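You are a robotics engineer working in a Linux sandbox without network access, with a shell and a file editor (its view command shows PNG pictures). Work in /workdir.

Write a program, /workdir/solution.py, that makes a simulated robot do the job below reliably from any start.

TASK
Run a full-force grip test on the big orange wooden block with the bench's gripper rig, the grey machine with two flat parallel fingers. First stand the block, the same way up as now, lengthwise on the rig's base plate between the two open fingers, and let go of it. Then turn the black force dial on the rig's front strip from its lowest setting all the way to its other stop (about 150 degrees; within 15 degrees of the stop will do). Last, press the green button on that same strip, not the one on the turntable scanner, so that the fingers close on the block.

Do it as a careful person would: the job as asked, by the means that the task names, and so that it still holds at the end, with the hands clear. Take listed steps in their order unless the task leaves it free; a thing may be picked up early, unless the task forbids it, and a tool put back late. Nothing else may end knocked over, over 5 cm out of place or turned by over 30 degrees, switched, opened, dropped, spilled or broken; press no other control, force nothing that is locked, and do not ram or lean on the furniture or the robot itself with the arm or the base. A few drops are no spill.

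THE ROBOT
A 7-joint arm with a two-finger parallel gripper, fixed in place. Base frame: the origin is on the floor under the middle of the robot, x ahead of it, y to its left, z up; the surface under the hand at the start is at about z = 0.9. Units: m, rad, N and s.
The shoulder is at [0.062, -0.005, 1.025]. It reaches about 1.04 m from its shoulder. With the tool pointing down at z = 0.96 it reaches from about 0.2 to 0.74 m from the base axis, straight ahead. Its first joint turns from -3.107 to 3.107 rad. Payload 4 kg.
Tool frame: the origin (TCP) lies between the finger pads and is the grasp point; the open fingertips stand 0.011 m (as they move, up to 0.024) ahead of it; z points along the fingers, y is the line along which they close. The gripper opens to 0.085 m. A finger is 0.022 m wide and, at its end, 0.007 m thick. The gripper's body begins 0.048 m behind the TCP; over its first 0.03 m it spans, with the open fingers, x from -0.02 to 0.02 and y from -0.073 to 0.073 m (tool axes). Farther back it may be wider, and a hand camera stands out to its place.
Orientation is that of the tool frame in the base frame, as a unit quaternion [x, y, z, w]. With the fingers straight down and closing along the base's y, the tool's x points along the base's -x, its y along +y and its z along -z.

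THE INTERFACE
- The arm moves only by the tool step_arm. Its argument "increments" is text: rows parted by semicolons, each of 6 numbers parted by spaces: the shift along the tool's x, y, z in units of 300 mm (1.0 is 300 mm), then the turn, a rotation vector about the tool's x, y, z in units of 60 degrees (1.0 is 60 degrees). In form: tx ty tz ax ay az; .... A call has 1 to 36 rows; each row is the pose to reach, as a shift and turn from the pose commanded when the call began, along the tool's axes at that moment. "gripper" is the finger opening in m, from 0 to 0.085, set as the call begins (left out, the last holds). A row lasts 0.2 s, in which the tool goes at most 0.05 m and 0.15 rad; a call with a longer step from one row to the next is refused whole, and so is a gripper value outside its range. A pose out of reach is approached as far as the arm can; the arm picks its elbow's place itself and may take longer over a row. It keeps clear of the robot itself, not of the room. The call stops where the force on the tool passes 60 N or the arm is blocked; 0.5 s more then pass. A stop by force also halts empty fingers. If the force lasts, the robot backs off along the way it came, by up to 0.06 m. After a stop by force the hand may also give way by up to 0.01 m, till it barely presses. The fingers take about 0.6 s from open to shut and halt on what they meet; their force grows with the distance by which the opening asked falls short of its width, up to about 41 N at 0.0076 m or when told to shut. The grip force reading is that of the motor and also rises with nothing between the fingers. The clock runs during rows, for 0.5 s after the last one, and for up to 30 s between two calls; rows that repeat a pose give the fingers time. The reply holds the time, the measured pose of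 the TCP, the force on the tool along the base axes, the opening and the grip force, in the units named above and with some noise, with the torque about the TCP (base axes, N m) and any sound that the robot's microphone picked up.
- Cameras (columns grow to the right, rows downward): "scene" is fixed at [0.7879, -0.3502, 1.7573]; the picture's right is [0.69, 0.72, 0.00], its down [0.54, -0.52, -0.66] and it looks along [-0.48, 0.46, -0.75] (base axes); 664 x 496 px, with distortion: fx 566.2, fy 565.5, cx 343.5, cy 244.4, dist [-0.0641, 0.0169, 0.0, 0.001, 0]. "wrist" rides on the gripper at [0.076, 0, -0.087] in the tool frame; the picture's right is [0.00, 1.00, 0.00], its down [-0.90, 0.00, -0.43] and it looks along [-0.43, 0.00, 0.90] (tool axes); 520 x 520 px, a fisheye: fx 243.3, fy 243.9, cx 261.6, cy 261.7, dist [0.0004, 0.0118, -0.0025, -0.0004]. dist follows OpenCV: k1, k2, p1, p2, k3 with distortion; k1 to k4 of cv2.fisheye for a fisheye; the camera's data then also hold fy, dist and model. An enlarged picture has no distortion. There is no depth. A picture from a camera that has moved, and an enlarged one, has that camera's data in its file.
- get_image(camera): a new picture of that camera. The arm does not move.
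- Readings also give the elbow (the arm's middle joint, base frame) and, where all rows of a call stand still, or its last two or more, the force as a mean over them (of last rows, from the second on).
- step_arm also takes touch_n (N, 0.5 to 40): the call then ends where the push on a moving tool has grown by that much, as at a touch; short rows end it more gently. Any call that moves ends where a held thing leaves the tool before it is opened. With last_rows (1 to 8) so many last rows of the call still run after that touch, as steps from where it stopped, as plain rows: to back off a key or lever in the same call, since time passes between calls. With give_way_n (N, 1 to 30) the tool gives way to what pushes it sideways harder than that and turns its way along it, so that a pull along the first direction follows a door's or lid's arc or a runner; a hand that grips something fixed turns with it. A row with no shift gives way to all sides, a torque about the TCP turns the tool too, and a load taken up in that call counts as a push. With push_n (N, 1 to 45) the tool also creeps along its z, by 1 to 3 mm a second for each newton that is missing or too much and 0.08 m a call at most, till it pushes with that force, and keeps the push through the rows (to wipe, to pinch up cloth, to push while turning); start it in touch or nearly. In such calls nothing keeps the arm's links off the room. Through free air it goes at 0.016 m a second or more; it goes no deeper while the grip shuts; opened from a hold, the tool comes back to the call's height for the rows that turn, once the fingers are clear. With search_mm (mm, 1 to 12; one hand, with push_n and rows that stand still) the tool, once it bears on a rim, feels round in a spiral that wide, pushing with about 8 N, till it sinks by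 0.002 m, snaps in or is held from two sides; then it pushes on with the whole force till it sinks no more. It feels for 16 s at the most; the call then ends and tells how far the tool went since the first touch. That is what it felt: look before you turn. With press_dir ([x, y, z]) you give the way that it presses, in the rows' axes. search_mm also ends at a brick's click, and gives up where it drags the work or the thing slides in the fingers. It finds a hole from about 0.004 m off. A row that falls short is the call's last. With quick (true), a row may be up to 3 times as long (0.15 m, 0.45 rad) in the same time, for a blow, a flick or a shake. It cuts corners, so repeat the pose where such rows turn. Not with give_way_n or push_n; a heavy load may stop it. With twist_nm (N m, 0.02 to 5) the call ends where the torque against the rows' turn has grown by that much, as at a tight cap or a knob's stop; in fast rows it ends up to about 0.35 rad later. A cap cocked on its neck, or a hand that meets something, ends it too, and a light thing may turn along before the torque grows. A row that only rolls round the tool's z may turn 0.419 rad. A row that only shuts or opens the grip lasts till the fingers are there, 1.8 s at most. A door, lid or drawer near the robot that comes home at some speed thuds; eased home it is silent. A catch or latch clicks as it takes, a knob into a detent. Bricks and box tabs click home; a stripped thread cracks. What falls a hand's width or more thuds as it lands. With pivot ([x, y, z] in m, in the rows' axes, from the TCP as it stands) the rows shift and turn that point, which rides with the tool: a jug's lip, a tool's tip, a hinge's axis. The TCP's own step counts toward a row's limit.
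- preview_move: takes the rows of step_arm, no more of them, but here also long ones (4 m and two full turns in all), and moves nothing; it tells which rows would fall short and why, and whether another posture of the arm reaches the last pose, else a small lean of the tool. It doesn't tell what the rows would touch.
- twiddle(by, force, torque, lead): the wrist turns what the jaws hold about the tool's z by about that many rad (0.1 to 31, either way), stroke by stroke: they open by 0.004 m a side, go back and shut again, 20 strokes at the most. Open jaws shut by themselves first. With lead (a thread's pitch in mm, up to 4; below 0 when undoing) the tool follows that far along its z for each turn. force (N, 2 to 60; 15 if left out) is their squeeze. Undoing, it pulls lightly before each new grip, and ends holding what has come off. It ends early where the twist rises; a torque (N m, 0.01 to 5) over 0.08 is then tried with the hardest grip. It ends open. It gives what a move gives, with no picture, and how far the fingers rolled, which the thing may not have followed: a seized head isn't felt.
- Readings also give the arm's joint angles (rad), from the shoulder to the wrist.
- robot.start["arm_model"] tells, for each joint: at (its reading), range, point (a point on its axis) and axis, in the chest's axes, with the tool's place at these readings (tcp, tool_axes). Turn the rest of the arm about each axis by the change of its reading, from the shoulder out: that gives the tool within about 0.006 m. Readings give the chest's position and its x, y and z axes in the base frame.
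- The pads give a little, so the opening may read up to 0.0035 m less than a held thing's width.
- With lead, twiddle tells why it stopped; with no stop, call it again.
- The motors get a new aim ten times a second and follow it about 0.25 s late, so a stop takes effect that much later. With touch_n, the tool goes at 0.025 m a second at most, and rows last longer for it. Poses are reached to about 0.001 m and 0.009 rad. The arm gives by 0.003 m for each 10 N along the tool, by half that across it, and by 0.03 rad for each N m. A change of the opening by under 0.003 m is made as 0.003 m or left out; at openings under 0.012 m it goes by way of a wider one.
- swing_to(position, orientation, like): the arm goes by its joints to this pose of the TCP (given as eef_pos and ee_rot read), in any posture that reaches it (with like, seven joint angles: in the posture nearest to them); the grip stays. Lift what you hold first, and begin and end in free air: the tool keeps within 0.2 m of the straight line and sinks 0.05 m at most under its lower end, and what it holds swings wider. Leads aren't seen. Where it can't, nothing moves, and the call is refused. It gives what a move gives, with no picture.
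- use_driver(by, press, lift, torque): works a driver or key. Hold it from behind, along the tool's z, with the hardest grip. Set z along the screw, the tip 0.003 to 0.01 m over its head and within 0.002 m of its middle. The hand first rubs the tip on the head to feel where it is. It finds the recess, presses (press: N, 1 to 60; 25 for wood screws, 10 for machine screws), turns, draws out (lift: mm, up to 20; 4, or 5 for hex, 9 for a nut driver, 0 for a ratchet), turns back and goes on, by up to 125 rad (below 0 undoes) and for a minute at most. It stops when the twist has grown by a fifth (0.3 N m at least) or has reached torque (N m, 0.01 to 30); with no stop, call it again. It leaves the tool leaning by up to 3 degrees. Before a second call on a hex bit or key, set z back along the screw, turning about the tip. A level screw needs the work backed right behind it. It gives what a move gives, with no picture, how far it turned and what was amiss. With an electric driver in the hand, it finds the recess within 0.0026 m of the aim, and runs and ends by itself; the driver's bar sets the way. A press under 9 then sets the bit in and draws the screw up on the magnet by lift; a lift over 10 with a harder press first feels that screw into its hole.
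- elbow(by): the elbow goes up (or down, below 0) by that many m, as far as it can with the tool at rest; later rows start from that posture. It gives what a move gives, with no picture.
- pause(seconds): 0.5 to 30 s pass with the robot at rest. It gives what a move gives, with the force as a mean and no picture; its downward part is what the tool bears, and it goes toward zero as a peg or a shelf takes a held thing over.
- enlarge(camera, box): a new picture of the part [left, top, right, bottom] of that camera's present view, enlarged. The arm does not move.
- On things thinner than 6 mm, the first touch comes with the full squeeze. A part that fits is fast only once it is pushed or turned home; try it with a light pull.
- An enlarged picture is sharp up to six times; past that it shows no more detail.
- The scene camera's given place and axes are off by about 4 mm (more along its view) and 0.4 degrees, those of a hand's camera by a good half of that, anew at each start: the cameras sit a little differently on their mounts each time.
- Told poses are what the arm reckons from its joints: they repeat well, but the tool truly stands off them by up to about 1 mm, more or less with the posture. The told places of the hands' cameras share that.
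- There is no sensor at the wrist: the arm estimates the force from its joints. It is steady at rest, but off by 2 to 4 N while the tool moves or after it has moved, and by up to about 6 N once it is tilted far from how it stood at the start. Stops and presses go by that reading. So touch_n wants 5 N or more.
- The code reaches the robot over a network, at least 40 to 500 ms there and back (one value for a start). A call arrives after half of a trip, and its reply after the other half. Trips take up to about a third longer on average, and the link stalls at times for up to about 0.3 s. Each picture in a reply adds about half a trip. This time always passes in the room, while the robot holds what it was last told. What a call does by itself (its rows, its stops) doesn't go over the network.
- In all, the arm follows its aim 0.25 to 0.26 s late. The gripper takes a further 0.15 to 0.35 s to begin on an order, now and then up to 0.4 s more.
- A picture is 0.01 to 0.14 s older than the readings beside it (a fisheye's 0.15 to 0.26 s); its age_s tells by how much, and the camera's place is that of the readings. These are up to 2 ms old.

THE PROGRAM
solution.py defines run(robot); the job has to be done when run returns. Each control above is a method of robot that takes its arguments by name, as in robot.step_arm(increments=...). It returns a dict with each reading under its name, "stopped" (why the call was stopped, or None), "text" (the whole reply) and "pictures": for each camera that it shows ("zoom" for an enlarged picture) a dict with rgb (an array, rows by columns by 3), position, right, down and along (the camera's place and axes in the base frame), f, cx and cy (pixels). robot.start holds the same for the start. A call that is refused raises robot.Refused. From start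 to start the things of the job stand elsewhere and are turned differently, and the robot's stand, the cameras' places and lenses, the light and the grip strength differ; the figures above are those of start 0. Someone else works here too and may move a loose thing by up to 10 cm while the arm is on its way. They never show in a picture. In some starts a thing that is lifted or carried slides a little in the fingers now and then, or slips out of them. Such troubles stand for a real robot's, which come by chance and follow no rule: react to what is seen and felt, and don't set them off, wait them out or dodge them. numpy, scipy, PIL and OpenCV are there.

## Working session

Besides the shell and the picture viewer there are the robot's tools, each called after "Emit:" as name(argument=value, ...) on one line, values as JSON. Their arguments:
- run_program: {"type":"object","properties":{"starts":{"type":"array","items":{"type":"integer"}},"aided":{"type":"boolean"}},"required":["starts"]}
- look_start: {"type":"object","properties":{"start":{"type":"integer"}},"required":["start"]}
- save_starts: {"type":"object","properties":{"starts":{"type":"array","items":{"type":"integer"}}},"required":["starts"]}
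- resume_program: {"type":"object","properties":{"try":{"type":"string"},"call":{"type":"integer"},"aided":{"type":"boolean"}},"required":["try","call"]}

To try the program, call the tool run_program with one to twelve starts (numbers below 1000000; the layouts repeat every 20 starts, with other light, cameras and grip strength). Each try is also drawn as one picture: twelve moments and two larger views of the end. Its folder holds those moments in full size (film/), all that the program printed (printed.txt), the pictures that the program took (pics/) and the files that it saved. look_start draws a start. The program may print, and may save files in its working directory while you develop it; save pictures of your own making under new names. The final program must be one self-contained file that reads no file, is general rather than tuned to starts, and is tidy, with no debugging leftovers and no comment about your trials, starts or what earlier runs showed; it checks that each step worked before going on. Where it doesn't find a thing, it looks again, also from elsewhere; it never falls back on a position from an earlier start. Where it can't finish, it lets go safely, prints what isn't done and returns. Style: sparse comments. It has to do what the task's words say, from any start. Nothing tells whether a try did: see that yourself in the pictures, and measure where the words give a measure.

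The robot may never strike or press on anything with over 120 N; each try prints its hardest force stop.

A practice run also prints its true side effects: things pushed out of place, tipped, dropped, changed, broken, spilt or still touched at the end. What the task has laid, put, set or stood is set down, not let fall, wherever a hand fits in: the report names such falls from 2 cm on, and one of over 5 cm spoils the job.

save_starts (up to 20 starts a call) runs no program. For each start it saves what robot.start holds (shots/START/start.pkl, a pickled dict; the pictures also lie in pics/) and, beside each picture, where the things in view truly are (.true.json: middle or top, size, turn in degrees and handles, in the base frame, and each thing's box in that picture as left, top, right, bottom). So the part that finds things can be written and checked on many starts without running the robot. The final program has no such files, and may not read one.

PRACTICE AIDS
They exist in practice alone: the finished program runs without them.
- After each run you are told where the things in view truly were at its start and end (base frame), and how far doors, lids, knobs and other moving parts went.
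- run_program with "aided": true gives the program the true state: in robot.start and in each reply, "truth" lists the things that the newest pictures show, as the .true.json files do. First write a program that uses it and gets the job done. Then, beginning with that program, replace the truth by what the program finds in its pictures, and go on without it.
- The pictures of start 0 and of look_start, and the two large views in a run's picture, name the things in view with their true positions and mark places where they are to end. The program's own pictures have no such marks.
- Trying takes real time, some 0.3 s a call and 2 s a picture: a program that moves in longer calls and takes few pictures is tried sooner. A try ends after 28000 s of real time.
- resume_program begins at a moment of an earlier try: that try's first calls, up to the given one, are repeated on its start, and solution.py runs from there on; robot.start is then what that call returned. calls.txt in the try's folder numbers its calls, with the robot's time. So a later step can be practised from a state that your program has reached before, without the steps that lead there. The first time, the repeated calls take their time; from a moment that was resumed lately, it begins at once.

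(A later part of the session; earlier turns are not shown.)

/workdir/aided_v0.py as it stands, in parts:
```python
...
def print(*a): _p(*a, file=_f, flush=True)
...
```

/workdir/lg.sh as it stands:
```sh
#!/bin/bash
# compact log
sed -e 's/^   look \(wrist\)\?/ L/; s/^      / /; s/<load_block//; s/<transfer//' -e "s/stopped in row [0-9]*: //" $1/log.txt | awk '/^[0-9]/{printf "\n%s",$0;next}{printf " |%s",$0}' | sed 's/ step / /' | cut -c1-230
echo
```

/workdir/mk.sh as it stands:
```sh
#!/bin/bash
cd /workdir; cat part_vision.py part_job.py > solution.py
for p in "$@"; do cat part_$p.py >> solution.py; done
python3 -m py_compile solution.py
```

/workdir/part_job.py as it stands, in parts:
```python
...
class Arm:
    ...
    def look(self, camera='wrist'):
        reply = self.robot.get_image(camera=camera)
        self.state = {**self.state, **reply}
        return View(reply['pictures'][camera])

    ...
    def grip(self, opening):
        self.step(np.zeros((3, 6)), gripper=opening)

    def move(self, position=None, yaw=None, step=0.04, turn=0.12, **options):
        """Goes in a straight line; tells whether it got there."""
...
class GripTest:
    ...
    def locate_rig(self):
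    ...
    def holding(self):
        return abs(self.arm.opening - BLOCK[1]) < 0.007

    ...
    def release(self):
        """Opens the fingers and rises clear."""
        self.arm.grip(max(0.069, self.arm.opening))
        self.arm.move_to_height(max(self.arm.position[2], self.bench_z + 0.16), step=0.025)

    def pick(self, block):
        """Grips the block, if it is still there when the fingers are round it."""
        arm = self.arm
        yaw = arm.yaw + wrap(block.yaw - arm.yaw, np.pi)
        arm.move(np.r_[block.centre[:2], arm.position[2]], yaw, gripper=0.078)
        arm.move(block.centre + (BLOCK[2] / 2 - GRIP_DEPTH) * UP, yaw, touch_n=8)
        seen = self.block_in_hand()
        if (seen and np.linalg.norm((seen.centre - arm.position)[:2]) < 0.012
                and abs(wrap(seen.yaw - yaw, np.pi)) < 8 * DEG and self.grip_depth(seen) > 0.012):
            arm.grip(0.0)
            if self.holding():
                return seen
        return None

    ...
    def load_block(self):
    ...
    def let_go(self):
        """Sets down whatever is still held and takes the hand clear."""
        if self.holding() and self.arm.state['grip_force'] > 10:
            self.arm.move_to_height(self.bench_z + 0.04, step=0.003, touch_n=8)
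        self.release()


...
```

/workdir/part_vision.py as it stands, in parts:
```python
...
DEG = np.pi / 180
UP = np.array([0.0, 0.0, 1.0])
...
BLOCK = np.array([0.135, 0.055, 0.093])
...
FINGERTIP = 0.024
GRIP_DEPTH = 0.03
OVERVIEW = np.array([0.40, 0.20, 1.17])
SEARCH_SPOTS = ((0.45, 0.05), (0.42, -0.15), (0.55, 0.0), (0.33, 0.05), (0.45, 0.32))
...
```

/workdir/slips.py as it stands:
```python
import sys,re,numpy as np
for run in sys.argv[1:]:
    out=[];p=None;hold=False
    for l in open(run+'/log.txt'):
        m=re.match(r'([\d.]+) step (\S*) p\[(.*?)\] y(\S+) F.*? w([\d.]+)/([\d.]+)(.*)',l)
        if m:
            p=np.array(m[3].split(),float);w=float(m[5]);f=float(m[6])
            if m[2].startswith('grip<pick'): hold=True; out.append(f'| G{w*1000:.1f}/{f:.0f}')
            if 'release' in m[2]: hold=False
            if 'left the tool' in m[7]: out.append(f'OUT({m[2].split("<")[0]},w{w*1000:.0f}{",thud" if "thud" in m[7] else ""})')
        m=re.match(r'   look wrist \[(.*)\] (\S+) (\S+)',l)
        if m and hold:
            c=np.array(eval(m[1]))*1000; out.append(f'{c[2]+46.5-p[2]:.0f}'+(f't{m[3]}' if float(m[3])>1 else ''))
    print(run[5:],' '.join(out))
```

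```bash
cd /workdir && ls runs/008_start17/pics | grep png | tr '\n' ' '; python3 - <<'E'
import cv2,glob,numpy as np
fs=sorted(glob.glob('runs/008_start17/pics/*.png'))
fs=[f for f in fs if 'scene' not in f][-5:]
ims=[cv2.resize(cv2.imread(f),(440,440)) for f in fs]+[cv2.resize(cv2.imread('runs/006_start17/pics/011_wrist.png'),(440,440))]
cv2.imwrite('/tmp/a.png',np.vstack([np.hstack(ims[:3]),np.hstack(ims[3:])])); print(fs)
E
```

```text
029_wrist.png 030_zoom.png 037_wrist.png 038_zoom.png 043_wrist.png [ WARN:0@0.075] global loadsave.cpp:275 findDecoder imread_('runs/006_start17/pics/011_wrist.png'): can't open/read file: check file path/integrity
Traceback (most recent call last):
  File "<stdin>", line 4, in <module>
cv2.error: OpenCV(4.12.0) /io/opencv/modules/imgproc/src/resize.cpp:4208: error: (-215:Assertion failed) !ssize.empty() in function 'resize'
```

View /tmp/a.png

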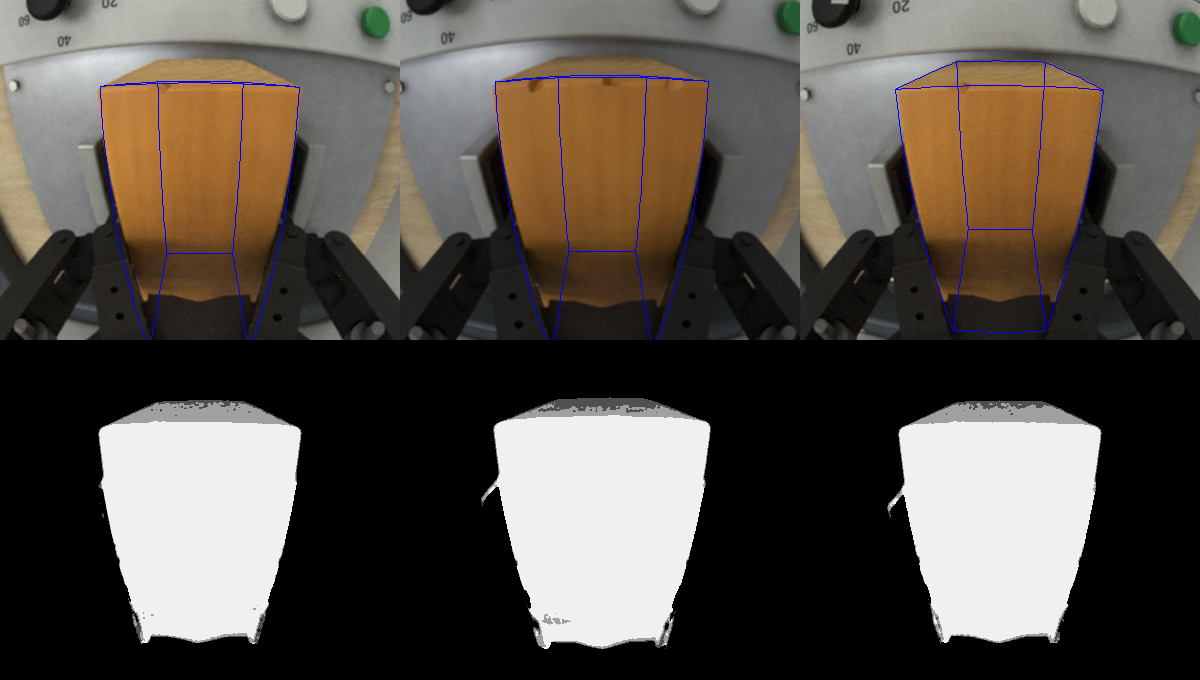

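```bash
cd /workdir && ls runs/006_start17/pics | grep png | head -12| tr '\n' ' '; python3 - <<'E'
import cv2,glob,numpy as np
fs=sorted(glob.glob('runs/008_start17/pics/*.png'))
fs=[f for f in fs if 'scene' not in f][-5:]
g=sorted(glob.glob('runs/006_start17/pics/*wrist.png'))[5]
ims=[cv2.resize(cv2.imread(f),(440,440)) for f in fs]+[cv2.resize(cv2.imread(g)[120:400,120:400],(440,440))]
cv2.imwrite('/tmp/b.png',np.vstack([np.hstack(ims[:3]),np.hstack(ims[3:])])); print(fs,g)
E
```

```text
000_scene.png 000_wrist.png 002_wrist.png 004_wrist.png 005_wrist.png 006_scene.png 010_wrist.png 012_wrist.png 016_wrist.png 019_wrist.png 022_wrist.png 025_wrist.png ['runs/008_start17/pics/029_wrist.png', 'runs/008_start17/pics/030_zoom.png', 'runs/008_start17/pics/037_wrist.png', 'runs/008_start17/pics/038_zoom.png', 'runs/008_start17/pics/043_wrist.png'] runs/006_start17/pics/012_wrist.png
```

View /tmp/b.png

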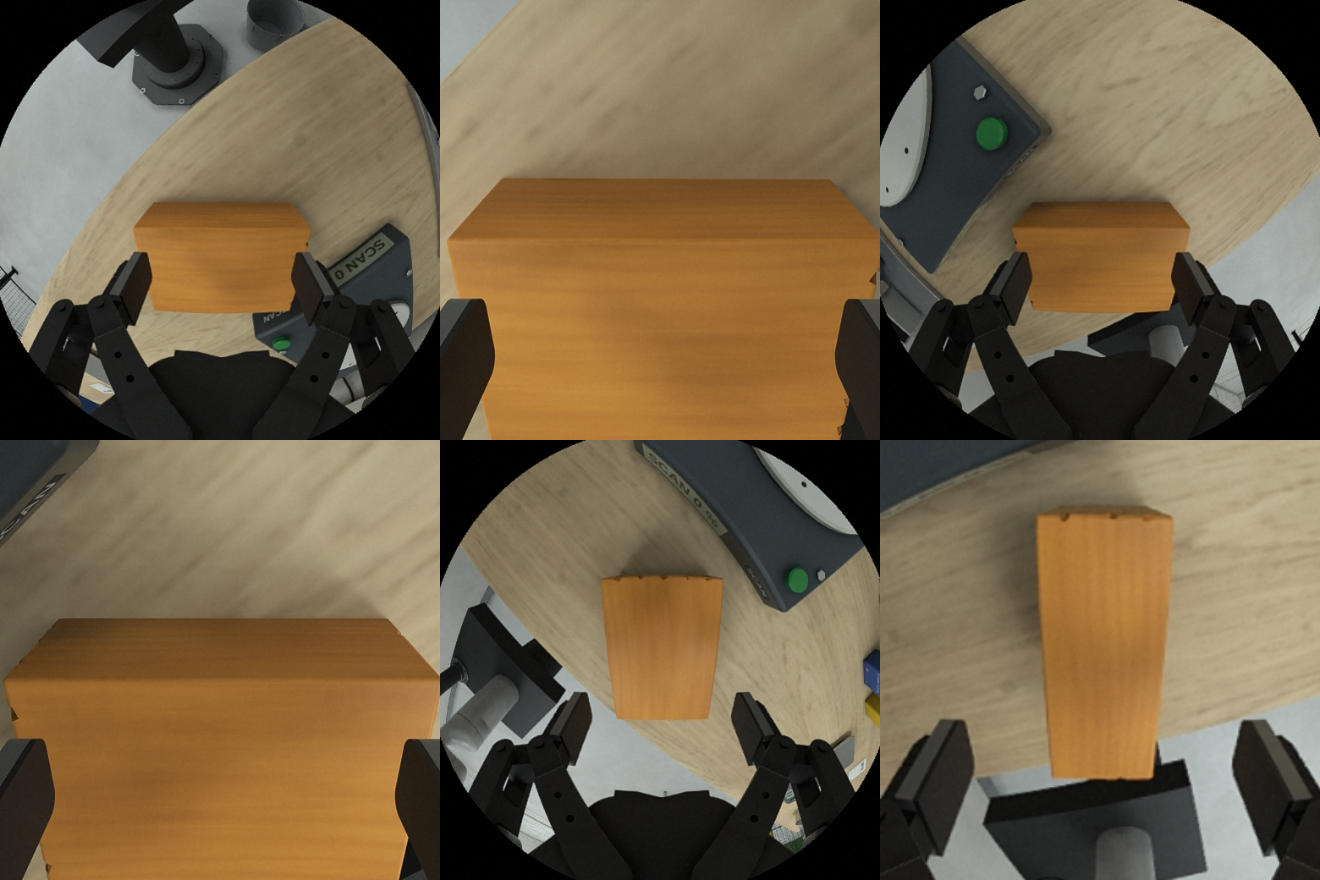

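```bash
cd /workdir && cat > part_exp.py <<'E'


def truth(arm):
    arm.look()
    t = [t for t in arm.state.get('truth', []) if t['name'] == 'wooden block']
    return (t[0]['centre'], t[0]['yaw'], t[0]['tilt']) if t else None

def say(arm): print(arm.state['time_s'], arm.position, round(arm.yaw/DEG), arm.opening, arm.state['grip_force'], arm.state['stopped'], truth(arm))

def run(robot):
    test = GripTest(robot); arm = test.arm
    arm.grip(0.052); say(arm)
    arm.move(arm.position + 0.095 * UP, step=0.02); say(arm)
    arm.move(np.array([0.59, 0.19, 1.064]), 0.0, step=0.025, turn=0.1); say(arm)
E
./mk.sh exp
```

```text
(no output)
```

Emit:
resume_program(try="runs/006_start17", call=14, aided=true)

```text
start 17: the program ran to its end; ended at 28 s after 6 calls; force stops 0; side effects: none; picture: runs/009_start17/film.png
truly, at the start (base frame, m): wooden block middle [0.508, -0.092, 0.946], turned 163.0 degrees; gripper test bed top [0.626, 0.32, 0.912], turned 180.0 degrees; grip force dial middle [0.511, 0.23, 0.945], turned to -75.0 degrees (shut -75.0, open 75.0); close button middle [0.521, 0.435, 0.936], slid to -0.0 (shut 0.0, open 0.004); open button middle [0.521, 0.37, 0.936], slid to -0.0 (shut 0.0, open 0.004); gripper finger middle [0.658, 0.257, 0.947], slid to 0.0 (shut 0.0, open 0.05); gripper finger middle [0.658, 0.383, 0.947], slid to 0.0 (shut 0.0, open 0.05)
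truly, at the end (base frame, m): wooden block middle [0.524, -0.031, 0.946], turned -156.0 degrees; gripper test bed top [0.626, 0.32, 0.912], turned 180.0 degrees; grip force dial middle [0.511, 0.23, 0.945], turned to -75.0 degrees (shut -75.0, open 75.0); scan button middle [0.641, -0.145, 0.951], slid to -0.0 (shut 0.0, open 0.004); scanner turntable middle [0.771, -0.06, 0.952], turned to 0.0 degrees (shut 0.0, open 360.0); gripper finger middle [0.658, 0.257, 0.947], slid to 0.0 (shut 0.0, open 0.05); gripper finger middle [0.658, 0.383, 0.947], slid to 0.0 (shut 0.0, open 0.05)
truly, parts that move: grip force dial turns from -75 (shut) to 75 (open) degrees: -75 at the start, -75 to -75 on the way, -75 at the end; close button slides from 0 (shut) to 4 (open) mm: -0 at the start, -0 to -0 on the way, -0 at the end; open button slides from 0 (shut) to 4 (open) mm: -0 at the start, -0 to -0 on the way, -0 at the end; gripper finger slides from 0 (shut) to 50 (open) mm: 0 at the start, 0 to 0 on the way, 0 at the end; left workbench drawer slides from 0 (shut) to 465 (open) mm: 0 at the start, 0 to 0 on the way, 0 at the end; scan button slides from 0 (shut) to 4 (open) mm: -0 at the start, -0 to -0 on the way, -0 at the end; scanner turntable turns from 0 (shut) to 360 (open) degrees: 0 at the start, 0 to 0 on the way, 0 at the end
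22.8 [ 0.5122 -0.093   0.9689] -197 0.0547 16.2 None ([0.508, -0.092, 0.946], 163.0, 0)
24.9 [ 0.5115 -0.0931  1.0637] -197 0.0547 16.6 None ([0.507, -0.092, 1.041], 163.0, 1)
27.6 [ 0.5331 -0.0144  1.0646] -142 0.052 0.0 stopped in row 10: the held thing left the tool; the commanded pose is now the measured one ([0.524, -0.031, 0.946], -156.0, 0)
```

```bash
cd /workdir && python3 - <<'E'
def rep(s,a,b):
    assert s.count(a)==1,(a,s.count(a))
    return s.replace(a,b)
j=open('part_job.py').read()
j=rep(j,"return abs(self.arm.opening - BLOCK[1]) < 0.007","return abs(self.arm.opening - BLOCK[1]) < 0.007 and self.arm.state['grip_force'] > 6")
j=rep(j,"            arm.grip(0.0)\n","            # Fingers told to shut would flick the block over if it slipped out.\n            arm.grip(BLOCK[1] - 0.003)\n")
j=rep(j,"max(0.069, self.arm.opening)","np.clip(self.arm.opening, 0.069, 0.085)")
j=rep(j,"if self.holding() and self.arm.state['grip_force'] > 10:","if self.holding():")
open('part_job.py','w').write(j)
v=open('part_vision.py').read()
v=rep(v,"GRIP_DEPTH = 0.03\n","GRIP_DEPTH = 0.026\n")
open('part_vision.py','w').write(v)
E
cat > part_short.py <<'E'


def run(robot):
    test = GripTest(robot)
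    test.survey = lambda: iter([test.arm.look(), test.arm.look('scene')])
    try:
        test.locate_rig(); test.load_block()
    except Unfinished as e: print(e)
E
./mk.sh debug short
```

```text
(no output)
```

Emit:
run_program(starts=[9,10,14,1001,1002,1003,1004,1005,1006,1007,1008,1018], aided=true)

```text
start 9: the program ran to its end; ended at 53 s after 33 calls; force stops 0; side effects: none; picture: runs/010_start9/film.png
truly, at the start (base frame, m): wooden block middle [0.554, -0.1, 0.946], turned -116.0 degrees; gripper test bed top [0.626, 0.27, 0.912], turned 180.0 degrees; grip force dial middle [0.511, 0.18, 0.945], turned to -75.0 degrees (shut -75.0, open 75.0); close button middle [0.521, 0.385, 0.936], slid to -0.0 (shut 0.0, open 0.004); open button middle [0.521, 0.32, 0.936], slid to -0.0 (shut 0.0, open 0.004)
truly, at the end (base frame, m): wooden block middle [0.625, 0.269, 0.958], turned 0.0 degrees; grip force dial middle [0.511, 0.18, 0.945], turned to -75.0 degrees (shut -75.0, open 75.0); close button middle [0.521, 0.385, 0.936], slid to -0.0 (shut 0.0, open 0.004); gripper finger middle [0.658, 0.207, 0.947], slid to 0.0 (shut 0.0, open 0.05); gripper finger middle [0.658, 0.333, 0.947], slid to 0.0 (shut 0.0, open 0.05); open button middle [0.521, 0.32, 0.936], slid to -0.0 (shut 0.0, open 0.004); scanner turntable middle [0.771, -0.11, 0.952], turned to 0.0 degrees (shut 0.0, open 360.0)
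truly, parts that move: grip force dial turns from -75 (shut) to 75 (open) degrees: -75 at the start, -75 to -75 on the way, -75 at the end; close button slides from 0 (shut) to 4 (open) mm: -0 at the start, -0 to -0 on the way, -0 at the end; open button slides from 0 (shut) to 4 (open) mm: -0 at the start, -0 to -0 on the way, -0 at the end; gripper finger slides from 0 (shut) to 50 (open) mm: 0 at the start, 0 to 0 on the way, 0 at the end; scan button slides from 0 (shut) to 4 (open) mm: -0 at the start, -0 to -0 on the way, -0 at the end; scanner turntable turns from 0 (shut) to 360 (open) degrees: 0 at the start, 0 to 0 on the way, 0 at the end

start 10: the program ran to its end; ended at 53 s after 34 calls; force stops 0; side effects: none; picture: runs/010_start10/film.png
truly, at the start (base frame, m): wooden block middle [0.562, 0.003, 0.946], turned 76.0 degrees; gripper test bed top [0.626, 0.32, 0.912], turned 180.0 degrees; grip force dial middle [0.511, 0.23, 0.945], turned to -75.0 degrees (shut -75.0, open 75.0); close button middle [0.521, 0.435, 0.936], slid to -0.0 (shut 0.0, open 0.004); scan button middle [0.641, -0.145, 0.951], slid to -0.0 (shut 0.0, open 0.004)
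truly, at the end (base frame, m): wooden block middle [0.624, 0.321, 0.958], turned 180.0 degrees; grip force dial middle [0.511, 0.23, 0.945], turned to -75.0 degrees (shut -75.0, open 75.0); close button middle [0.521, 0.435, 0.936], slid to -0.0 (shut 0.0, open 0.004); gripper finger middle [0.658, 0.383, 0.947], slid to 0.0 (shut 0.0, open 0.05); gripper finger middle [0.658, 0.257, 0.947], slid to 0.0 (shut 0.0, open 0.05); open button middle [0.521, 0.37, 0.936], slid to -0.0 (shut 0.0, open 0.004); left workbench drawer middle [0.602, 0.029, 0.776], slid to 0.0 (shut 0.0, open 0.465); scanner turntable middle [0.771, -0.06, 0.952], turned to 0.0 degrees (shut 0.0, open 360.0)
truly, parts that move: grip force dial turns from -75 (shut) to 75 (open) degrees: -75 at the start, -75 to -75 on the way, -75 at the end; close button slides from 0 (shut) to 4 (open) mm: -0 at the start, -0 to -0 on the way, -0 at the end; scan button slides from 0 (shut) to 4 (open) mm: -0 at the start, -0 to -0 on the way, -0 at the end; open button slides from 0 (shut) to 4 (open) mm: -0 at the start, -0 to -0 on the way, -0 at the end; gripper finger slides from 0 (shut) to 50 (open) mm: 0 at the start, 0 to 0 on the way, 0 at the end; left workbench drawer slides from 0 (shut) to 465 (open) mm: 0 at the start, 0 to 0 on the way, 0 at the end; scanner turntable turns from 0 (shut) to 360 (open) degrees: 0 at the start, 0 to 0 on the way, 0 at the end

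start 14: the program ran to its end; ended at 40 s after 31 calls; force stops 0; side effects: none; picture: runs/010_start14/film.png
truly, at the start (base frame, m): wooden block middle [0.527, 0.046, 0.946], turned 95.0 degrees; gripper test bed top [0.576, 0.32, 0.912], turned 180.0 degrees; grip force dial middle [0.461, 0.23, 0.945], turned to -75.0 degrees (shut -75.0, open 75.0); close button middle [0.471, 0.435, 0.936], slid to -0.0 (shut 0.0, open 0.004); open button middle [0.471, 0.37, 0.936], slid to -0.0 (shut 0.0, open 0.004)
truly, at the end (base frame, m): wooden block middle [0.575, 0.32, 0.958], turned -180.0 degrees; grip force dial middle [0.461, 0.23, 0.945], turned to -75.0 degrees (shut -75.0, open 75.0); close button middle [0.471, 0.435, 0.936], slid to -0.0 (shut 0.0, open 0.004); gripper finger middle [0.608, 0.257, 0.947], slid to 0.0 (shut 0.0, open 0.05); gripper finger middle [0.608, 0.383, 0.947], slid to 0.0 (shut 0.0, open 0.05); open button middle [0.471, 0.37, 0.936], slid to -0.0 (shut 0.0, open 0.004); black mains lead middle [0.91, 0.222, 0.919]; scanner turntable middle [0.721, -0.06, 0.952], turned to 0.0 degrees (shut 0.0, open 360.0)
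truly, parts that move: grip force dial turns from -75 (shut) to 75 (open) degrees: -75 at the start, -75 to -75 on the way, -75 at the end; close button slides from 0 (shut) to 4 (open) mm: -0 at the start, -0 to -0 on the way, -0 at the end; open button slides from 0 (shut) to 4 (open) mm: -0 at the start, -0 to -0 on the way, -0 at the end; gripper finger slides from 0 (shut) to 50 (open) mm: 0 at the start, 0 to 0 on the way, 0 at the end; scan button slides from 0 (shut) to 4 (open) mm: -0 at the start, -0 to -0 on the way, -0 at the end; scanner turntable turns from 0 (shut) to 360 (open) degrees: 0 at the start, 0 to 0 on the way, 0 at the end

start 1001: the program ran to its end; ended at 70 s after 55 calls; force stops 0; side effects: none; picture: runs/010_start1001/film.png
truly, at the start (base frame, m): wooden block middle [0.456, -0.163, 0.946], turned -62.0 degrees; gripper test bed top [0.526, 0.32, 0.912], turned 180.0 degrees; grip force dial middle [0.411, 0.23, 0.945], turned to -75.0 degrees (shut -75.0, open 75.0); close button middle [0.421, 0.435, 0.936], slid to -0.0 (shut 0.0, open 0.004); open button middle [0.421, 0.37, 0.936], slid to -0.0 (shut 0.0, open 0.004); gripper finger middle [0.558, 0.257, 0.947], slid to 0.0 (shut 0.0, open 0.05); gripper finger middle [0.558, 0.383, 0.947], slid to 0.0 (shut 0.0, open 0.05)
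truly, at the end (base frame, m): wooden block middle [0.526, 0.319, 0.958], turned 0.0 degrees; grip force dial middle [0.411, 0.23, 0.945], turned to -75.0 degrees (shut -75.0, open 75.0); close button middle [0.421, 0.435, 0.936], slid to -0.0 (shut 0.0, open 0.004); gripper finger middle [0.558, 0.383, 0.947], slid to 0.0 (shut 0.0, open 0.05); gripper finger middle [0.558, 0.257, 0.947], slid to 0.0 (shut 0.0, open 0.05); open button middle [0.421, 0.37, 0.936], slid to -0.0 (shut 0.0, open 0.004); black mains lead middle [0.86, 0.222, 0.919]; scanner turntable middle [0.671, -0.06, 0.952], turned to 0.0 degrees (shut 0.0, open 360.0)
truly, parts that move: grip force dial turns from -75 (shut) to 75 (open) degrees: -75 at the start, -75 to -75 on the way, -75 at the end; close button slides from 0 (shut) to 4 (open) mm: -0 at the start, -0 to -0 on the way, -0 at the end; open button slides from 0 (shut) to 4 (open) mm: -0 at the start, -0 to -0 on the way, -0 at the end; gripper finger slides from 0 (shut) to 50 (open) mm: 0 at the start, 0 to 0 on the way, 0 at the end; scan button slides from 0 (shut) to 4 (open) mm: -0 at the start, -0 to -0 on the way, -0 at the end; scanner turntable turns from 0 (shut) to 360 (open) degrees: 0 at the start, 0 to 0 on the way, 0 at the end; left workbench drawer slides from 0 (shut) to 465 (open) mm: 0 at the start, 0 to 0 on the way, 0 at the end

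start 1002: the program ran to its end; ended at 43 s after 33 calls; force stops 0; side effects: none; picture: runs/010_start1002/film.png
truly, at the start (base frame, m): wooden block middle [0.526, -0.097, 0.946], turned 150.0 degrees; gripper test bed top [0.626, 0.27, 0.912], turned 180.0 degrees; grip force dial middle [0.511, 0.18, 0.945], turned to -75.0 degrees (shut -75.0, open 75.0); close button middle [0.521, 0.385, 0.936], slid to -0.0 (shut 0.0, open 0.004); open button middle [0.521, 0.32, 0.936], slid to -0.0 (shut 0.0, open 0.004)
truly, at the end (base frame, m): wooden block middle [0.626, 0.269, 0.958], turned 180.0 degrees; gripper test bed top [0.626, 0.27, 0.912], turned 180.0 degrees; grip force dial middle [0.511, 0.18, 0.945], turned to -75.0 degrees (shut -75.0, open 75.0); close button middle [0.521, 0.385, 0.936], slid to -0.0 (shut 0.0, open 0.004); gripper finger middle [0.658, 0.207, 0.947], slid to 0.0 (shut 0.0, open 0.05); gripper finger middle [0.658, 0.333, 0.947], slid to 0.0 (shut 0.0, open 0.05); open button middle [0.521, 0.32, 0.936], slid to -0.0 (shut 0.0, open 0.004); black mains lead middle [0.96, 0.172, 0.919]; scanner turntable middle [0.771, -0.11, 0.952], turned to 0.0 degrees (shut 0.0, open 360.0)
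truly, parts that move: grip force dial turns from -75 (shut) to 75 (open) degrees: -75 at the start, -75 to -75 on the way, -75 at the end; close button slides from 0 (shut) to 4 (open) mm: -0 at the start, -0 to -0 on the way, -0 at the end; open button slides from 0 (shut) to 4 (open) mm: -0 at the start, -0 to -0 on the way, -0 at the end; gripper finger slides from 0 (shut) to 50 (open) mm: 0 at the start, 0 to 0 on the way, 0 at the end; scan button slides from 0 (shut) to 4 (open) mm: -0 at the start, -0 to -0 on the way, -0 at the end; scanner turntable turns from 0 (shut) to 360 (open) degrees: 0 at the start, 0 to 0 on the way, 0 at the end

start 1003: the program ran to its end; ended at 55 s after 32 calls; force stops 0; side effects: none; picture: runs/010_start1003/film.png
truly, at the start (base frame, m): wooden block middle [0.447, -0.067, 0.946], turned 14.0 degrees; gripper test bed top [0.576, 0.32, 0.912], turned 180.0 degrees; grip force dial middle [0.461, 0.23, 0.945], turned to -75.0 degrees (shut -75.0, open 75.0); close button middle [0.471, 0.435, 0.936], slid to -0.0 (shut 0.0, open 0.004); open button middle [0.471, 0.37, 0.936], slid to -0.0 (shut 0.0, open 0.004)
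truly, at the end (base frame, m): wooden block middle [0.576, 0.32, 0.958], turned 180.0 degrees; gripper test bed top [0.576, 0.32, 0.912], turned 180.0 degrees; grip force dial middle [0.461, 0.23, 0.945], turned to -75.0 degrees (shut -75.0, open 75.0); close button middle [0.471, 0.435, 0.936], slid to -0.0 (shut 0.0, open 0.004); gripper finger middle [0.608, 0.383, 0.947], slid to 0.0 (shut 0.0, open 0.05); gripper finger middle [0.608, 0.257, 0.947], slid to 0.0 (shut 0.0, open 0.05); open button middle [0.471, 0.37, 0.936], slid to -0.0 (shut 0.0, open 0.004); black mains lead middle [0.91, 0.222, 0.919]; scanner turntable middle [0.721, -0.06, 0.952], turned to 0.0 degrees (shut 0.0, open 360.0)
truly, parts that move: grip force dial turns from -75 (shut) to 75 (open) degrees: -75 at the start, -75 to -75 on the way, -75 at the end; close button slides from 0 (shut) to 4 (open) mm: -0 at the start, -0 to -0 on the way, -0 at the end; open button slides from 0 (shut) to 4 (open) mm: -0 at the start, -0 to -0 on the way, -0 at the end; gripper finger slides from 0 (shut) to 50 (open) mm: 0 at the start, 0 to 0 on the way, 0 at the end; scan button slides from 0 (shut) to 4 (open) mm: -0 at the start, -0 to -0 on the way, -0 at the end; scanner turntable turns from 0 (shut) to 360 (open) degrees: 0 at the start, 0 to 0 on the way, 0 at the end

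start 1004: the program ran to its end; ended at 40 s after 37 calls; force stops 0; side effects: block tipped; picture: runs/010_start1004/film.png
truly, at the start (base frame, m): wooden block middle [0.47, -0.12, 0.946], turned 127.0 degrees; gripper test bed top [0.576, 0.32, 0.912], turned 180.0 degrees; grip force dial middle [0.461, 0.23, 0.945], turned to -75.0 degrees (shut -75.0, open 75.0); close button middle [0.471, 0.435, 0.936], slid to -0.0 (shut 0.0, open 0.004); open button middle [0.471, 0.37, 0.936], slid to -0.0 (shut 0.0, open 0.004)
truly, at the end (base frame, m): wooden block middle [0.474, 0.019, 0.927], turned 58.0 degrees; gripper test bed top [0.576, 0.32, 0.912], turned 180.0 degrees; grip force dial middle [0.461, 0.23, 0.945], turned to -75.0 degrees (shut -75.0, open 75.0); close button middle [0.471, 0.435, 0.936], slid to -0.0 (shut 0.0, open 0.004); gripper finger middle [0.608, 0.257, 0.947], slid to 0.0 (shut 0.0, open 0.05); scan button middle [0.591, -0.145, 0.951], slid to -0.0 (shut 0.0, open 0.004); scanner turntable middle [0.721, -0.06, 0.952], turned to 0.0 degrees (shut 0.0, open 360.0); open button middle [0.471, 0.37, 0.936], slid to -0.0 (shut 0.0, open 0.004); gripper finger middle [0.608, 0.383, 0.947], slid to 0.0 (shut 0.0, open 0.05); battery pack middle [0.711, -0.219, 0.945], turned -94.0 degrees
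truly, parts that move: grip force dial turns from -75 (shut) to 75 (open) degrees: -75 at the start, -75 to -75 on the way, -75 at the end; close button slides from 0 (shut) to 4 (open) mm: -0 at the start, -0 to -0 on the way, -0 at the end; open button slides from 0 (shut) to 4 (open) mm: -0 at the start, -0 to -0 on the way, -0 at the end; gripper finger slides from 0 (shut) to 50 (open) mm: 0 at the start, 0 to 0 on the way, 0 at the end; scan button slides from 0 (shut) to 4 (open) mm: -0 at the start, -0 to -0 on the way, -0 at the end; scanner turntable turns from 0 (shut) to 360 (open) degrees: 0 at the start, 0 to 0 on the way, 0 at the end
the block was not found standing upright within reach

start 1005: the program ran to its end; ended at 49 s after 31 calls; force stops 0; side effects: none; picture: runs/010_start1005/film.png
truly, at the start (base frame, m): wooden block middle [0.421, -0.081, 0.946], turned -72.0 degrees; gripper test bed top [0.526, 0.32, 0.912], turned 180.0 degrees; grip force dial middle [0.411, 0.23, 0.945], turned to -75.0 degrees (shut -75.0, open 75.0); close button middle [0.421, 0.435, 0.936], slid to -0.0 (shut 0.0, open 0.004); gripper finger middle [0.558, 0.257, 0.947], slid to 0.0 (shut 0.0, open 0.05); scan button middle [0.541, -0.145, 0.951], slid to -0.0 (shut 0.0, open 0.004); open button middle [0.421, 0.37, 0.936], slid to -0.0 (shut 0.0, open 0.004); scanner turntable middle [0.671, -0.06, 0.952], turned to 0.0 degrees (shut 0.0, open 360.0); gripper finger middle [0.558, 0.383, 0.947], slid to 0.0 (shut 0.0, open 0.05)
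truly, at the end (base frame, m): wooden block middle [0.526, 0.32, 0.958], turned 0.0 degrees; grip force dial middle [0.411, 0.23, 0.945], turned to -75.0 degrees (shut -75.0, open 75.0); close button middle [0.421, 0.435, 0.936], slid to -0.0 (shut 0.0, open 0.004); gripper finger middle [0.558, 0.257, 0.947], slid to 0.0 (shut 0.0, open 0.05); gripper finger middle [0.558, 0.383, 0.947], slid to 0.0 (shut 0.0, open 0.05); open button middle [0.421, 0.37, 0.936], slid to -0.0 (shut 0.0, open 0.004); black mains lead middle [0.86, 0.222, 0.919]; scanner turntable middle [0.671, -0.06, 0.952], turned to 0.0 degrees (shut 0.0, open 360.0)
truly, parts that move: grip force dial turns from -75 (shut) to 75 (open) degrees: -75 at the start, -75 to -75 on the way, -75 at the end; close button slides from 0 (shut) to 4 (open) mm: -0 at the start, -0 to -0 on the way, -0 at the end; gripper finger slides from 0 (shut) to 50 (open) mm: 0 at the start, 0 to 0 on the way, 0 at the end; scan button slides from 0 (shut) to 4 (open) mm: -0 at the start, -0 to -0 on the way, -0 at the end; open button slides from 0 (shut) to 4 (open) mm: -0 at the start, -0 to -0 on the way, -0 at the end; scanner turntable turns from 0 (shut) to 360 (open) degrees: 0 at the start, 0 to 0 on the way, 0 at the end

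start 1006: the program ran to its end; ended at 95 s after 59 calls; force stops 0; side effects: none; picture: runs/010_start1006/film.png
truly, at the start (base frame, m): wooden block middle [0.485, 0.048, 0.946], turned 4.0 degrees; gripper test bed top [0.576, 0.27, 0.912], turned 180.0 degrees; grip force dial middle [0.461, 0.18, 0.945], turned to -75.0 degrees (shut -75.0, open 75.0); close button middle [0.471, 0.385, 0.936], slid to -0.0 (shut 0.0, open 0.004); gripper finger middle [0.608, 0.207, 0.947], slid to 0.0 (shut 0.0, open 0.05); open button middle [0.471, 0.32, 0.936], slid to -0.0 (shut 0.0, open 0.004); scan button middle [0.591, -0.195, 0.951], slid to -0.0 (shut 0.0, open 0.004); gripper finger middle [0.608, 0.333, 0.947], slid to 0.0 (shut 0.0, open 0.05); scanner turntable middle [0.721, -0.11, 0.952], turned to 0.0 degrees (shut 0.0, open 360.0); left workbench drawer middle [0.552, -0.021, 0.776], slid to 0.0 (shut 0.0, open 0.465)
truly, at the end (base frame, m): wooden block middle [0.576, 0.27, 0.958], turned -180.0 degrees; grip force dial middle [0.461, 0.18, 0.945], turned to -75.0 degrees (shut -75.0, open 75.0); close button middle [0.471, 0.385, 0.936], slid to -0.0 (shut 0.0, open 0.004); gripper finger middle [0.608, 0.333, 0.947], slid to 0.0 (shut 0.0, open 0.05); gripper finger middle [0.608, 0.207, 0.947], slid to 0.0 (shut 0.0, open 0.05); open button middle [0.471, 0.32, 0.936], slid to -0.0 (shut 0.0, open 0.004); left workbench drawer middle [0.552, -0.021, 0.776], slid to 0.0 (shut 0.0, open 0.465); scanner turntable middle [0.721, -0.11, 0.952], turned to 0.0 degrees (shut 0.0, open 360.0)
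truly, parts that move: grip force dial turns from -75 (shut) to 75 (open) degrees: -75 at the start, -75 to -75 on the way, -75 at the end; close button slides from 0 (shut) to 4 (open) mm: -0 at the start, -0 to -0 on the way, -0 at the end; gripper finger slides from 0 (shut) to 50 (open) mm: 0 at the start, 0 to 0 on the way, 0 at the end; open button slides from 0 (shut) to 4 (open) mm: -0 at the start, -0 to -0 on the way, -0 at the end; scan button slides from 0 (shut) to 4 (open) mm: -0 at the start, -0 to -0 on the way, -0 at the end; scanner turntable turns from 0 (shut) to 360 (open) degrees: 0 at the start, 0 to 0 on the way, 0 at the end; left workbench drawer slides from 0 (shut) to 465 (open) mm: 0 at the start, 0 to 0 on the way, 0 at the end

start 1007: the program ran to its end; ended at 45 s after 31 calls; force stops 0; side effects: none; picture: runs/010_start1007/film.png
truly, at the start (base frame, m): wooden block middle [0.454, -0.015, 0.946], turned 56.0 degrees; gripper test bed top [0.526, 0.27, 0.912], turned 180.0 degrees; grip force dial middle [0.411, 0.18, 0.945], turned to -75.0 degrees (shut -75.0, open 75.0); close button middle [0.421, 0.385, 0.936], slid to -0.0 (shut 0.0, open 0.004); scan button middle [0.541, -0.195, 0.951], slid to -0.0 (shut 0.0, open 0.004); scanner turntable middle [0.671, -0.11, 0.952], turned to 0.0 degrees (shut 0.0, open 360.0); gripper finger middle [0.558, 0.207, 0.947], slid to 0.0 (shut 0.0, open 0.05)
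truly, at the end (base frame, m): wooden block middle [0.525, 0.271, 0.958], turned 180.0 degrees; grip force dial middle [0.411, 0.18, 0.945], turned to -75.0 degrees (shut -75.0, open 75.0); close button middle [0.421, 0.385, 0.936], slid to -0.0 (shut 0.0, open 0.004); gripper finger middle [0.558, 0.333, 0.947], slid to 0.0 (shut 0.0, open 0.05); gripper finger middle [0.558, 0.207, 0.947], slid to 0.0 (shut 0.0, open 0.05); open button middle [0.421, 0.32, 0.936], slid to -0.0 (shut 0.0, open 0.004); scanner turntable middle [0.671, -0.11, 0.952], turned to 0.0 degrees (shut 0.0, open 360.0)
truly, parts that move: grip force dial turns from -75 (shut) to 75 (open) degrees: -75 at the start, -75 to -75 on the way, -75 at the end; close button slides from 0 (shut) to 4 (open) mm: -0 at the start, -0 to -0 on the way, -0 at the end; scan button slides from 0 (shut) to 4 (open) mm: -0 at the start, -0 to -0 on the way, -0 at the end; scanner turntable turns from 0 (shut) to 360 (open) degrees: 0 at the start, 0 to 0 on the way, 0 at the end; gripper finger slides from 0 (shut) to 50 (open) mm: 0 at the start, 0 to 0 on the way, 0 at the end; open button slides from 0 (shut) to 4 (open) mm: -0 at the start, -0 to -0 on the way, -0 at the end

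start 1008: the program ran to its end; ended at 69 s after 54 calls; force stops 0; side effects: block tipped; block was dropped, not set down; wooden block was let fall 7 cm into its place; picture: runs/010_start1008/film.png
truly, at the start (base frame, m): wooden block middle [0.542, -0.045, 0.946], turned -11.0 degrees; gripper test bed top [0.626, 0.32, 0.912], turned 180.0 degrees; grip force dial middle [0.511, 0.23, 0.945], turned to -75.0 degrees (shut -75.0, open 75.0); close button middle [0.521, 0.435, 0.936], slid to -0.0 (shut 0.0, open 0.004); gripper finger middle [0.658, 0.257, 0.947], slid to 0.0 (shut 0.0, open 0.05); open button middle [0.521, 0.37, 0.936], slid to -0.0 (shut 0.0, open 0.004)
truly, at the end (base frame, m): wooden block middle [0.48, 0.036, 0.927], turned 48.0 degrees; gripper test bed top [0.626, 0.32, 0.912], turned 180.0 degrees; grip force dial middle [0.511, 0.23, 0.945], turned to -75.0 degrees (shut -75.0, open 75.0); close button middle [0.521, 0.435, 0.936], slid to -0.0 (shut 0.0, open 0.004); gripper finger middle [0.658, 0.257, 0.947], slid to 0.0 (shut 0.0, open 0.05); scan button middle [0.641, -0.145, 0.951], slid to -0.0 (shut 0.0, open 0.004); open button middle [0.521, 0.37, 0.936], slid to -0.0 (shut 0.0, open 0.004); scanner turntable middle [0.771, -0.06, 0.952], turned to 0.0 degrees (shut 0.0, open 360.0); gripper finger middle [0.658, 0.383, 0.947], slid to 0.0 (shut 0.0, open 0.05); battery pack middle [0.761, -0.225, 0.945], turned -94.0 degrees
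truly, parts that move: grip force dial turns from -75 (shut) to 75 (open) degrees: -75 at the start, -75 to -75 on the way, -75 at the end; close button slides from 0 (shut) to 4 (open) mm: -0 at the start, -0 to -0 on the way, -0 at the end; gripper finger slides from 0 (shut) to 50 (open) mm: 0 at the start, 0 to 0 on the way, 0 at the end; open button slides from 0 (shut) to 4 (open) mm: -0 at the start, -0 to -0 on the way, -0 at the end; scan button slides from 0 (shut) to 4 (open) mm: -0 at the start, -0 to -0 on the way, -0 at the end; scanner turntable turns from 0 (shut) to 360 (open) degrees: 0 at the start, 0 to 0 on the way, 0 at the end
the block was not found standing upright within reach

start 1018: the program ran to its end; ended at 56 s after 37 calls; force stops 0; side effects: block tipped; wooden block was let fall 5 cm into its place; picture: runs/010_start1018/film.png
truly, at the start (base frame, m): wooden block middle [0.512, 0.145, 0.946], turned 23.0 degrees; gripper test bed top [0.576, 0.37, 0.912], turned 180.0 degrees; grip force dial middle [0.461, 0.28, 0.945], turned to -75.0 degrees (shut -75.0, open 75.0); close button middle [0.471, 0.485, 0.936], slid to -0.0 (shut 0.0, open 0.004); gripper finger middle [0.608, 0.307, 0.947], slid to 0.0 (shut 0.0, open 0.05); scan button middle [0.591, -0.095, 0.951], slid to -0.0 (shut 0.0, open 0.004); open button middle [0.471, 0.42, 0.936], slid to -0.0 (shut 0.0, open 0.004); left workbench drawer middle [0.552, 0.079, 0.776], slid to 0.0 (shut 0.0, open 0.465); scanner turntable middle [0.721, -0.01, 0.952], turned to 0.0 degrees (shut 0.0, open 360.0)
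truly, at the end (base frame, m): wooden block middle [0.518, 0.107, 0.95], turned 46.0 degrees; gripper test bed top [0.576, 0.37, 0.912], turned 180.0 degrees; grip force dial middle [0.461, 0.28, 0.945], turned to -75.0 degrees (shut -75.0, open 75.0); close button middle [0.471, 0.485, 0.936], slid to -0.0 (shut 0.0, open 0.004); scan button middle [0.591, -0.095, 0.951], slid to -0.0 (shut 0.0, open 0.004); gripper finger middle [0.608, 0.307, 0.947], slid to 0.0 (shut 0.0, open 0.05); scanner turntable middle [0.721, -0.01, 0.952], turned to 0.0 degrees (shut 0.0, open 360.0); left workbench drawer middle [0.552, 0.079, 0.776], slid to 0.0 (shut 0.0, open 0.465); open button middle [0.471, 0.42, 0.936], slid to -0.0 (shut 0.0, open 0.004); battery pack middle [0.711, -0.152, 0.945], turned -93.0 degrees; gripper finger middle [0.608, 0.433, 0.947], slid to 0.0 (shut 0.0, open 0.05); battery pack middle [0.711, -0.261, 0.945], turned 95.0 degrees
truly, parts that move: grip force dial turns from -75 (shut) to 75 (open) degrees: -75 at the start, -75 to -75 on the way, -75 at the end; close button slides from 0 (shut) to 4 (open) mm: -0 at the start, -0 to -0 on the way, -0 at the end; gripper finger slides from 0 (shut) to 50 (open) mm: 0 at the start, 0 to 0 on the way, 0 at the end; scan button slides from 0 (shut) to 4 (open) mm: -0 at the start, -0 to -0 on the way, -0 at the end; open button slides from 0 (shut) to 4 (open) mm: -0 at the start, -0 to -0 on the way, -0 at the end; left workbench drawer slides from 0 (shut) to 465 (open) mm: 0 at the start, 0 to 0 on the way, 0 at the end; scanner turntable turns from 0 (shut) to 360 (open) degrees: 0 at the start, 0 to 0 on the way, 0 at the end
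the block was not found standing upright within reach
```

```bash
cd /workdir; python3 slips.py runs/010_*; for s in 1008 1018 1004; do ./lg.sh runs/010_start$s | grep -A22 -m1 'grip<pick' | grep -v 'locate_block' | cut -c1-215 | head -15; echo; done
```

```text
010_start10 | G55.3/17 26 26 26 20 20 20 20
010_start1001 | G54.7/19 OUT(transfer,w52) -72 | G55.1/19 OUT(transfer,w52) -62 | G54.7/18 26 26 26 26 10 10
010_start1002 | G54.8/21 22 22 22 22 22 22 24
010_start1003 | G55.3/20 18 18 18 20 18 18
010_start1004 | G55.1/20 26 OUT(carry,w51,thud) -88t92
010_start1005 | G56.0/22 28 28 28 28 28 30
010_start1006 | G55.1/16 OUT(transfer,w52) -76 | G54.9/21 20 OUT(carry,w51,thud) -74 | G55.1/20 24 18 18 18 18 18
010_start1007 | G54.7/20 28 28 28 28 28 28
010_start1008 | G54.7/19 OUT(transfer,w52) -66 | G55.0/18 28 OUT(carry,w52) -66 | G56.0/23 OUT(transfer,w52) -86t90
010_start1018 | G54.7/17 OUT(transfer,w52) -68 | G54.7/18 OUT(transfer,w51) -66t54
010_start14 | G55.2/17 24 22 22 22 18 18
010_start9 | G55.2/17 26 20 20 20 22 20 22
23.9 grip<pick p[544 -46 965] y-191 F[0.3, 2.4, 2.7] w0.0547/18.8  
25.5 transfer p[ 543  -46 1059] y-191 F[0.4, 0.1, -0.8] w0.0525/0.0  ['the held thing left the tool; the commanded pose is '] | L [0.53, -0.042, 0.946] -15.0 0 | track_block None
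27.5 grip<release p[ 543  -46 1059] y-191 F[0.0, 0.2, -0.2] w0.0694/0.1  
28.6 move_to_height<release p[ 543  -47 1059] y-191 F[0.2, 1.6, 0.5] w0.0694/0.0   | L [0.53, -0.042, 0.946] -15.0 0 | Lscene [0.53, -0.042, 0.946] -15.0 0 | find_block [530 -43 945] y165.8 p0.0 s0.93
32.6 pick p[ 531  -42 1054] y-194 F[1.7, 1.4, 0.4] w0.0784/0.0  
37.0 pick p[531 -42 965] y-194 F[1.1, 0.1, 0.9] w0.0784/0.0   | L [0.53, -0.042, 0.946] -15.0 0 | track_block [531 -43 942] y-194.6 p-0.1 s0.84
39.2 grip<pick p[530 -43 965] y-194 F[0.5, 0.9, -0.1] w0.055/18.3  
41.1 transfer p[ 530  -43 1058] y-194 F[-0.7, 0.3, -2.9] w0.055/19.1   | L [0.529, -0.044, 1.04] -14.0 1 | track_block [ 530  -45 1035] y-194.4 p-0.5 s0.89
44.2 carry p[ 547   28 1059] y-134 F[0.5, 1.5, 0.6] w0.0518/0.0  ['the held thing left the tool; the commanded pose is'] | L [0.517, 0.016, 0.946] 62.0 0 | track_block None
46.3 grip<release p[ 547   28 1059] y-134 F[0.5, 1.3, 0.2] w0.0691/0.0  
47.3 move_to_height<release p[ 547   28 1059] y-134 F[0.7, 0.2, 0.9] w0.0691/0.0   | L [0.517, 0.016, 0.946] 62.0 0 | Lscene [0.517, 0.016, 0.946] 62.0 0 | find_block [518  16 942] y62.5 p0.0 s0.98
50.8 pick p[ 517   17 1053] y-117 F[1.5, -0.5, 0.1] w0.0781/0.0  
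55.2 pick p[517  18 964] y-117 F[1.0, 0.0, 2.6] w0.0781/0.1   | L [0.517, 0.016, 0.946] 62.0 0 | track_block [518  16 942] y-117.3 p0.6 s0.99
57.1 grip<pick p[517  18 964] y-117 F[0.6, 0.0, 5.1] w0.056/22.6  
58.8 transfer p[ 518   18 1059] y-117 F[0.2, 0.0, 0.0] w0.0525/0.0  ['the held thing left the tool; the commanded pose is '] | L [0.48, 0.036, 0.927] 48.0 90 | track_block [492  34 986] y-131.5 p-1.2 s0.73

22.4 grip<pick p[511 146 965] y-156 F[-0.1, 1.4, -0.6] w0.0547/17.0  
24.2 transfer p[ 512  146 1061] y-156 F[0.7, 1.0, -1.1] w0.0524/0.1  ['the held thing left the tool; the commanded pose is '] | L [0.511, 0.13, 0.946] 25.0 0 | track_block None
26.7 grip<release p[ 512  146 1061] y-156 F[0.5, -0.1, -1.2] w0.0697/0.1  
27.9 move_to_height<release p[ 512  146 1061] y-156 F[0.5, -0.2, -1.3] w0.0697/0.1   | L [0.511, 0.13, 0.946] 25.0 0 | Lscene [0.511, 0.13, 0.946] 25.0 0 | find_block [510 131 945] y25.5 p0.0 s0.98
32.4 pick p[ 510  130 1055] y-154 F[-0.4, 0.1, 0.6] w0.0785/0.1  
37.0 pick p[510 131 965] y-154 F[1.3, 1.0, 2.1] w0.0785/0.1   | L [0.511, 0.13, 0.946] 25.0 0 | track_block [510 130 943] y-154.7 p1.6 s0.76
39.7 grip<pick p[510 130 966] y-154 F[-0.7, 0.5, 4.2] w0.0547/17.6  
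41.6 transfer p[ 510  131 1062] y-154 F[0.0, 1.6, 0.3] w0.0513/0.0  ['the held thing left the tool; the commanded pose is '] | L [0.518, 0.107, 0.95] 46.0 54 | track_block [ 522  109 1001] y-134.5 p-2.6 s0.68
44.2 grip<release p[ 510  131 1062] y-154 F[0.2, 1.5, 0.5] w0.0694/0.1  
45.5 move_to_height<release p[ 510  131 1062] y-154 F[1.1, 0.1, 0.8] w0.0694/0.0   | L [0.518, 0.107, 0.95] 46.0 54 | Lscene [0.518, 0.107, 0.95] 46.0 54 | find_block [522 108 999] y45.8 p0.0 s0.62


19.0 grip<pick p[ 473 -119  968] y-54 F[-0.1, -1.3, -1.0] w0.0551/19.7  
20.8 transfer p[ 473 -119 1063] y-54 F[-1.1, 0.7, -5.0] w0.0551/19.5   | L [0.472, -0.118, 1.042] 127.0 0 | track_block [ 476 -118 1042] y-53.5 p0.4 s0.99
22.2 carry p[ 498  -43 1063] y-40 F[0.7, -2.6, -0.1] w0.0508/0.1  ['heard: thud', 'the held thing left the tool; the commanded pose is '] | L [0.472, 0.02, 0.929] 58.0 92 | track_block None
24.1 grip<release p[ 499  -43 1063] y-40 F[1.0, -1.1, 0.5] w0.0686/0.0  
25.1 move_to_height<release p[ 499  -43 1063] y-40 F[0.9, -1.0, 0.7] w0.0686/0.0   | L [0.474, 0.019, 0.927] 58.0 90 | Lscene [0.474, 0.019, 0.927] 58.0 90 | find_block [477  39 990] y58.0 p0.0 s0.55
```

```bash
cd /workdir && sed -i 's/arm.grip(BLOCK\[1\] - 0.003)/arm.grip(BLOCK[1] - 0.008)/' part_job.py && sed -i 's/^GRIP_DEPTH = 0.026/GRIP_DEPTH = 0.024/' part_vision.py && ./mk.sh debug short
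```

```text
(no output)
```

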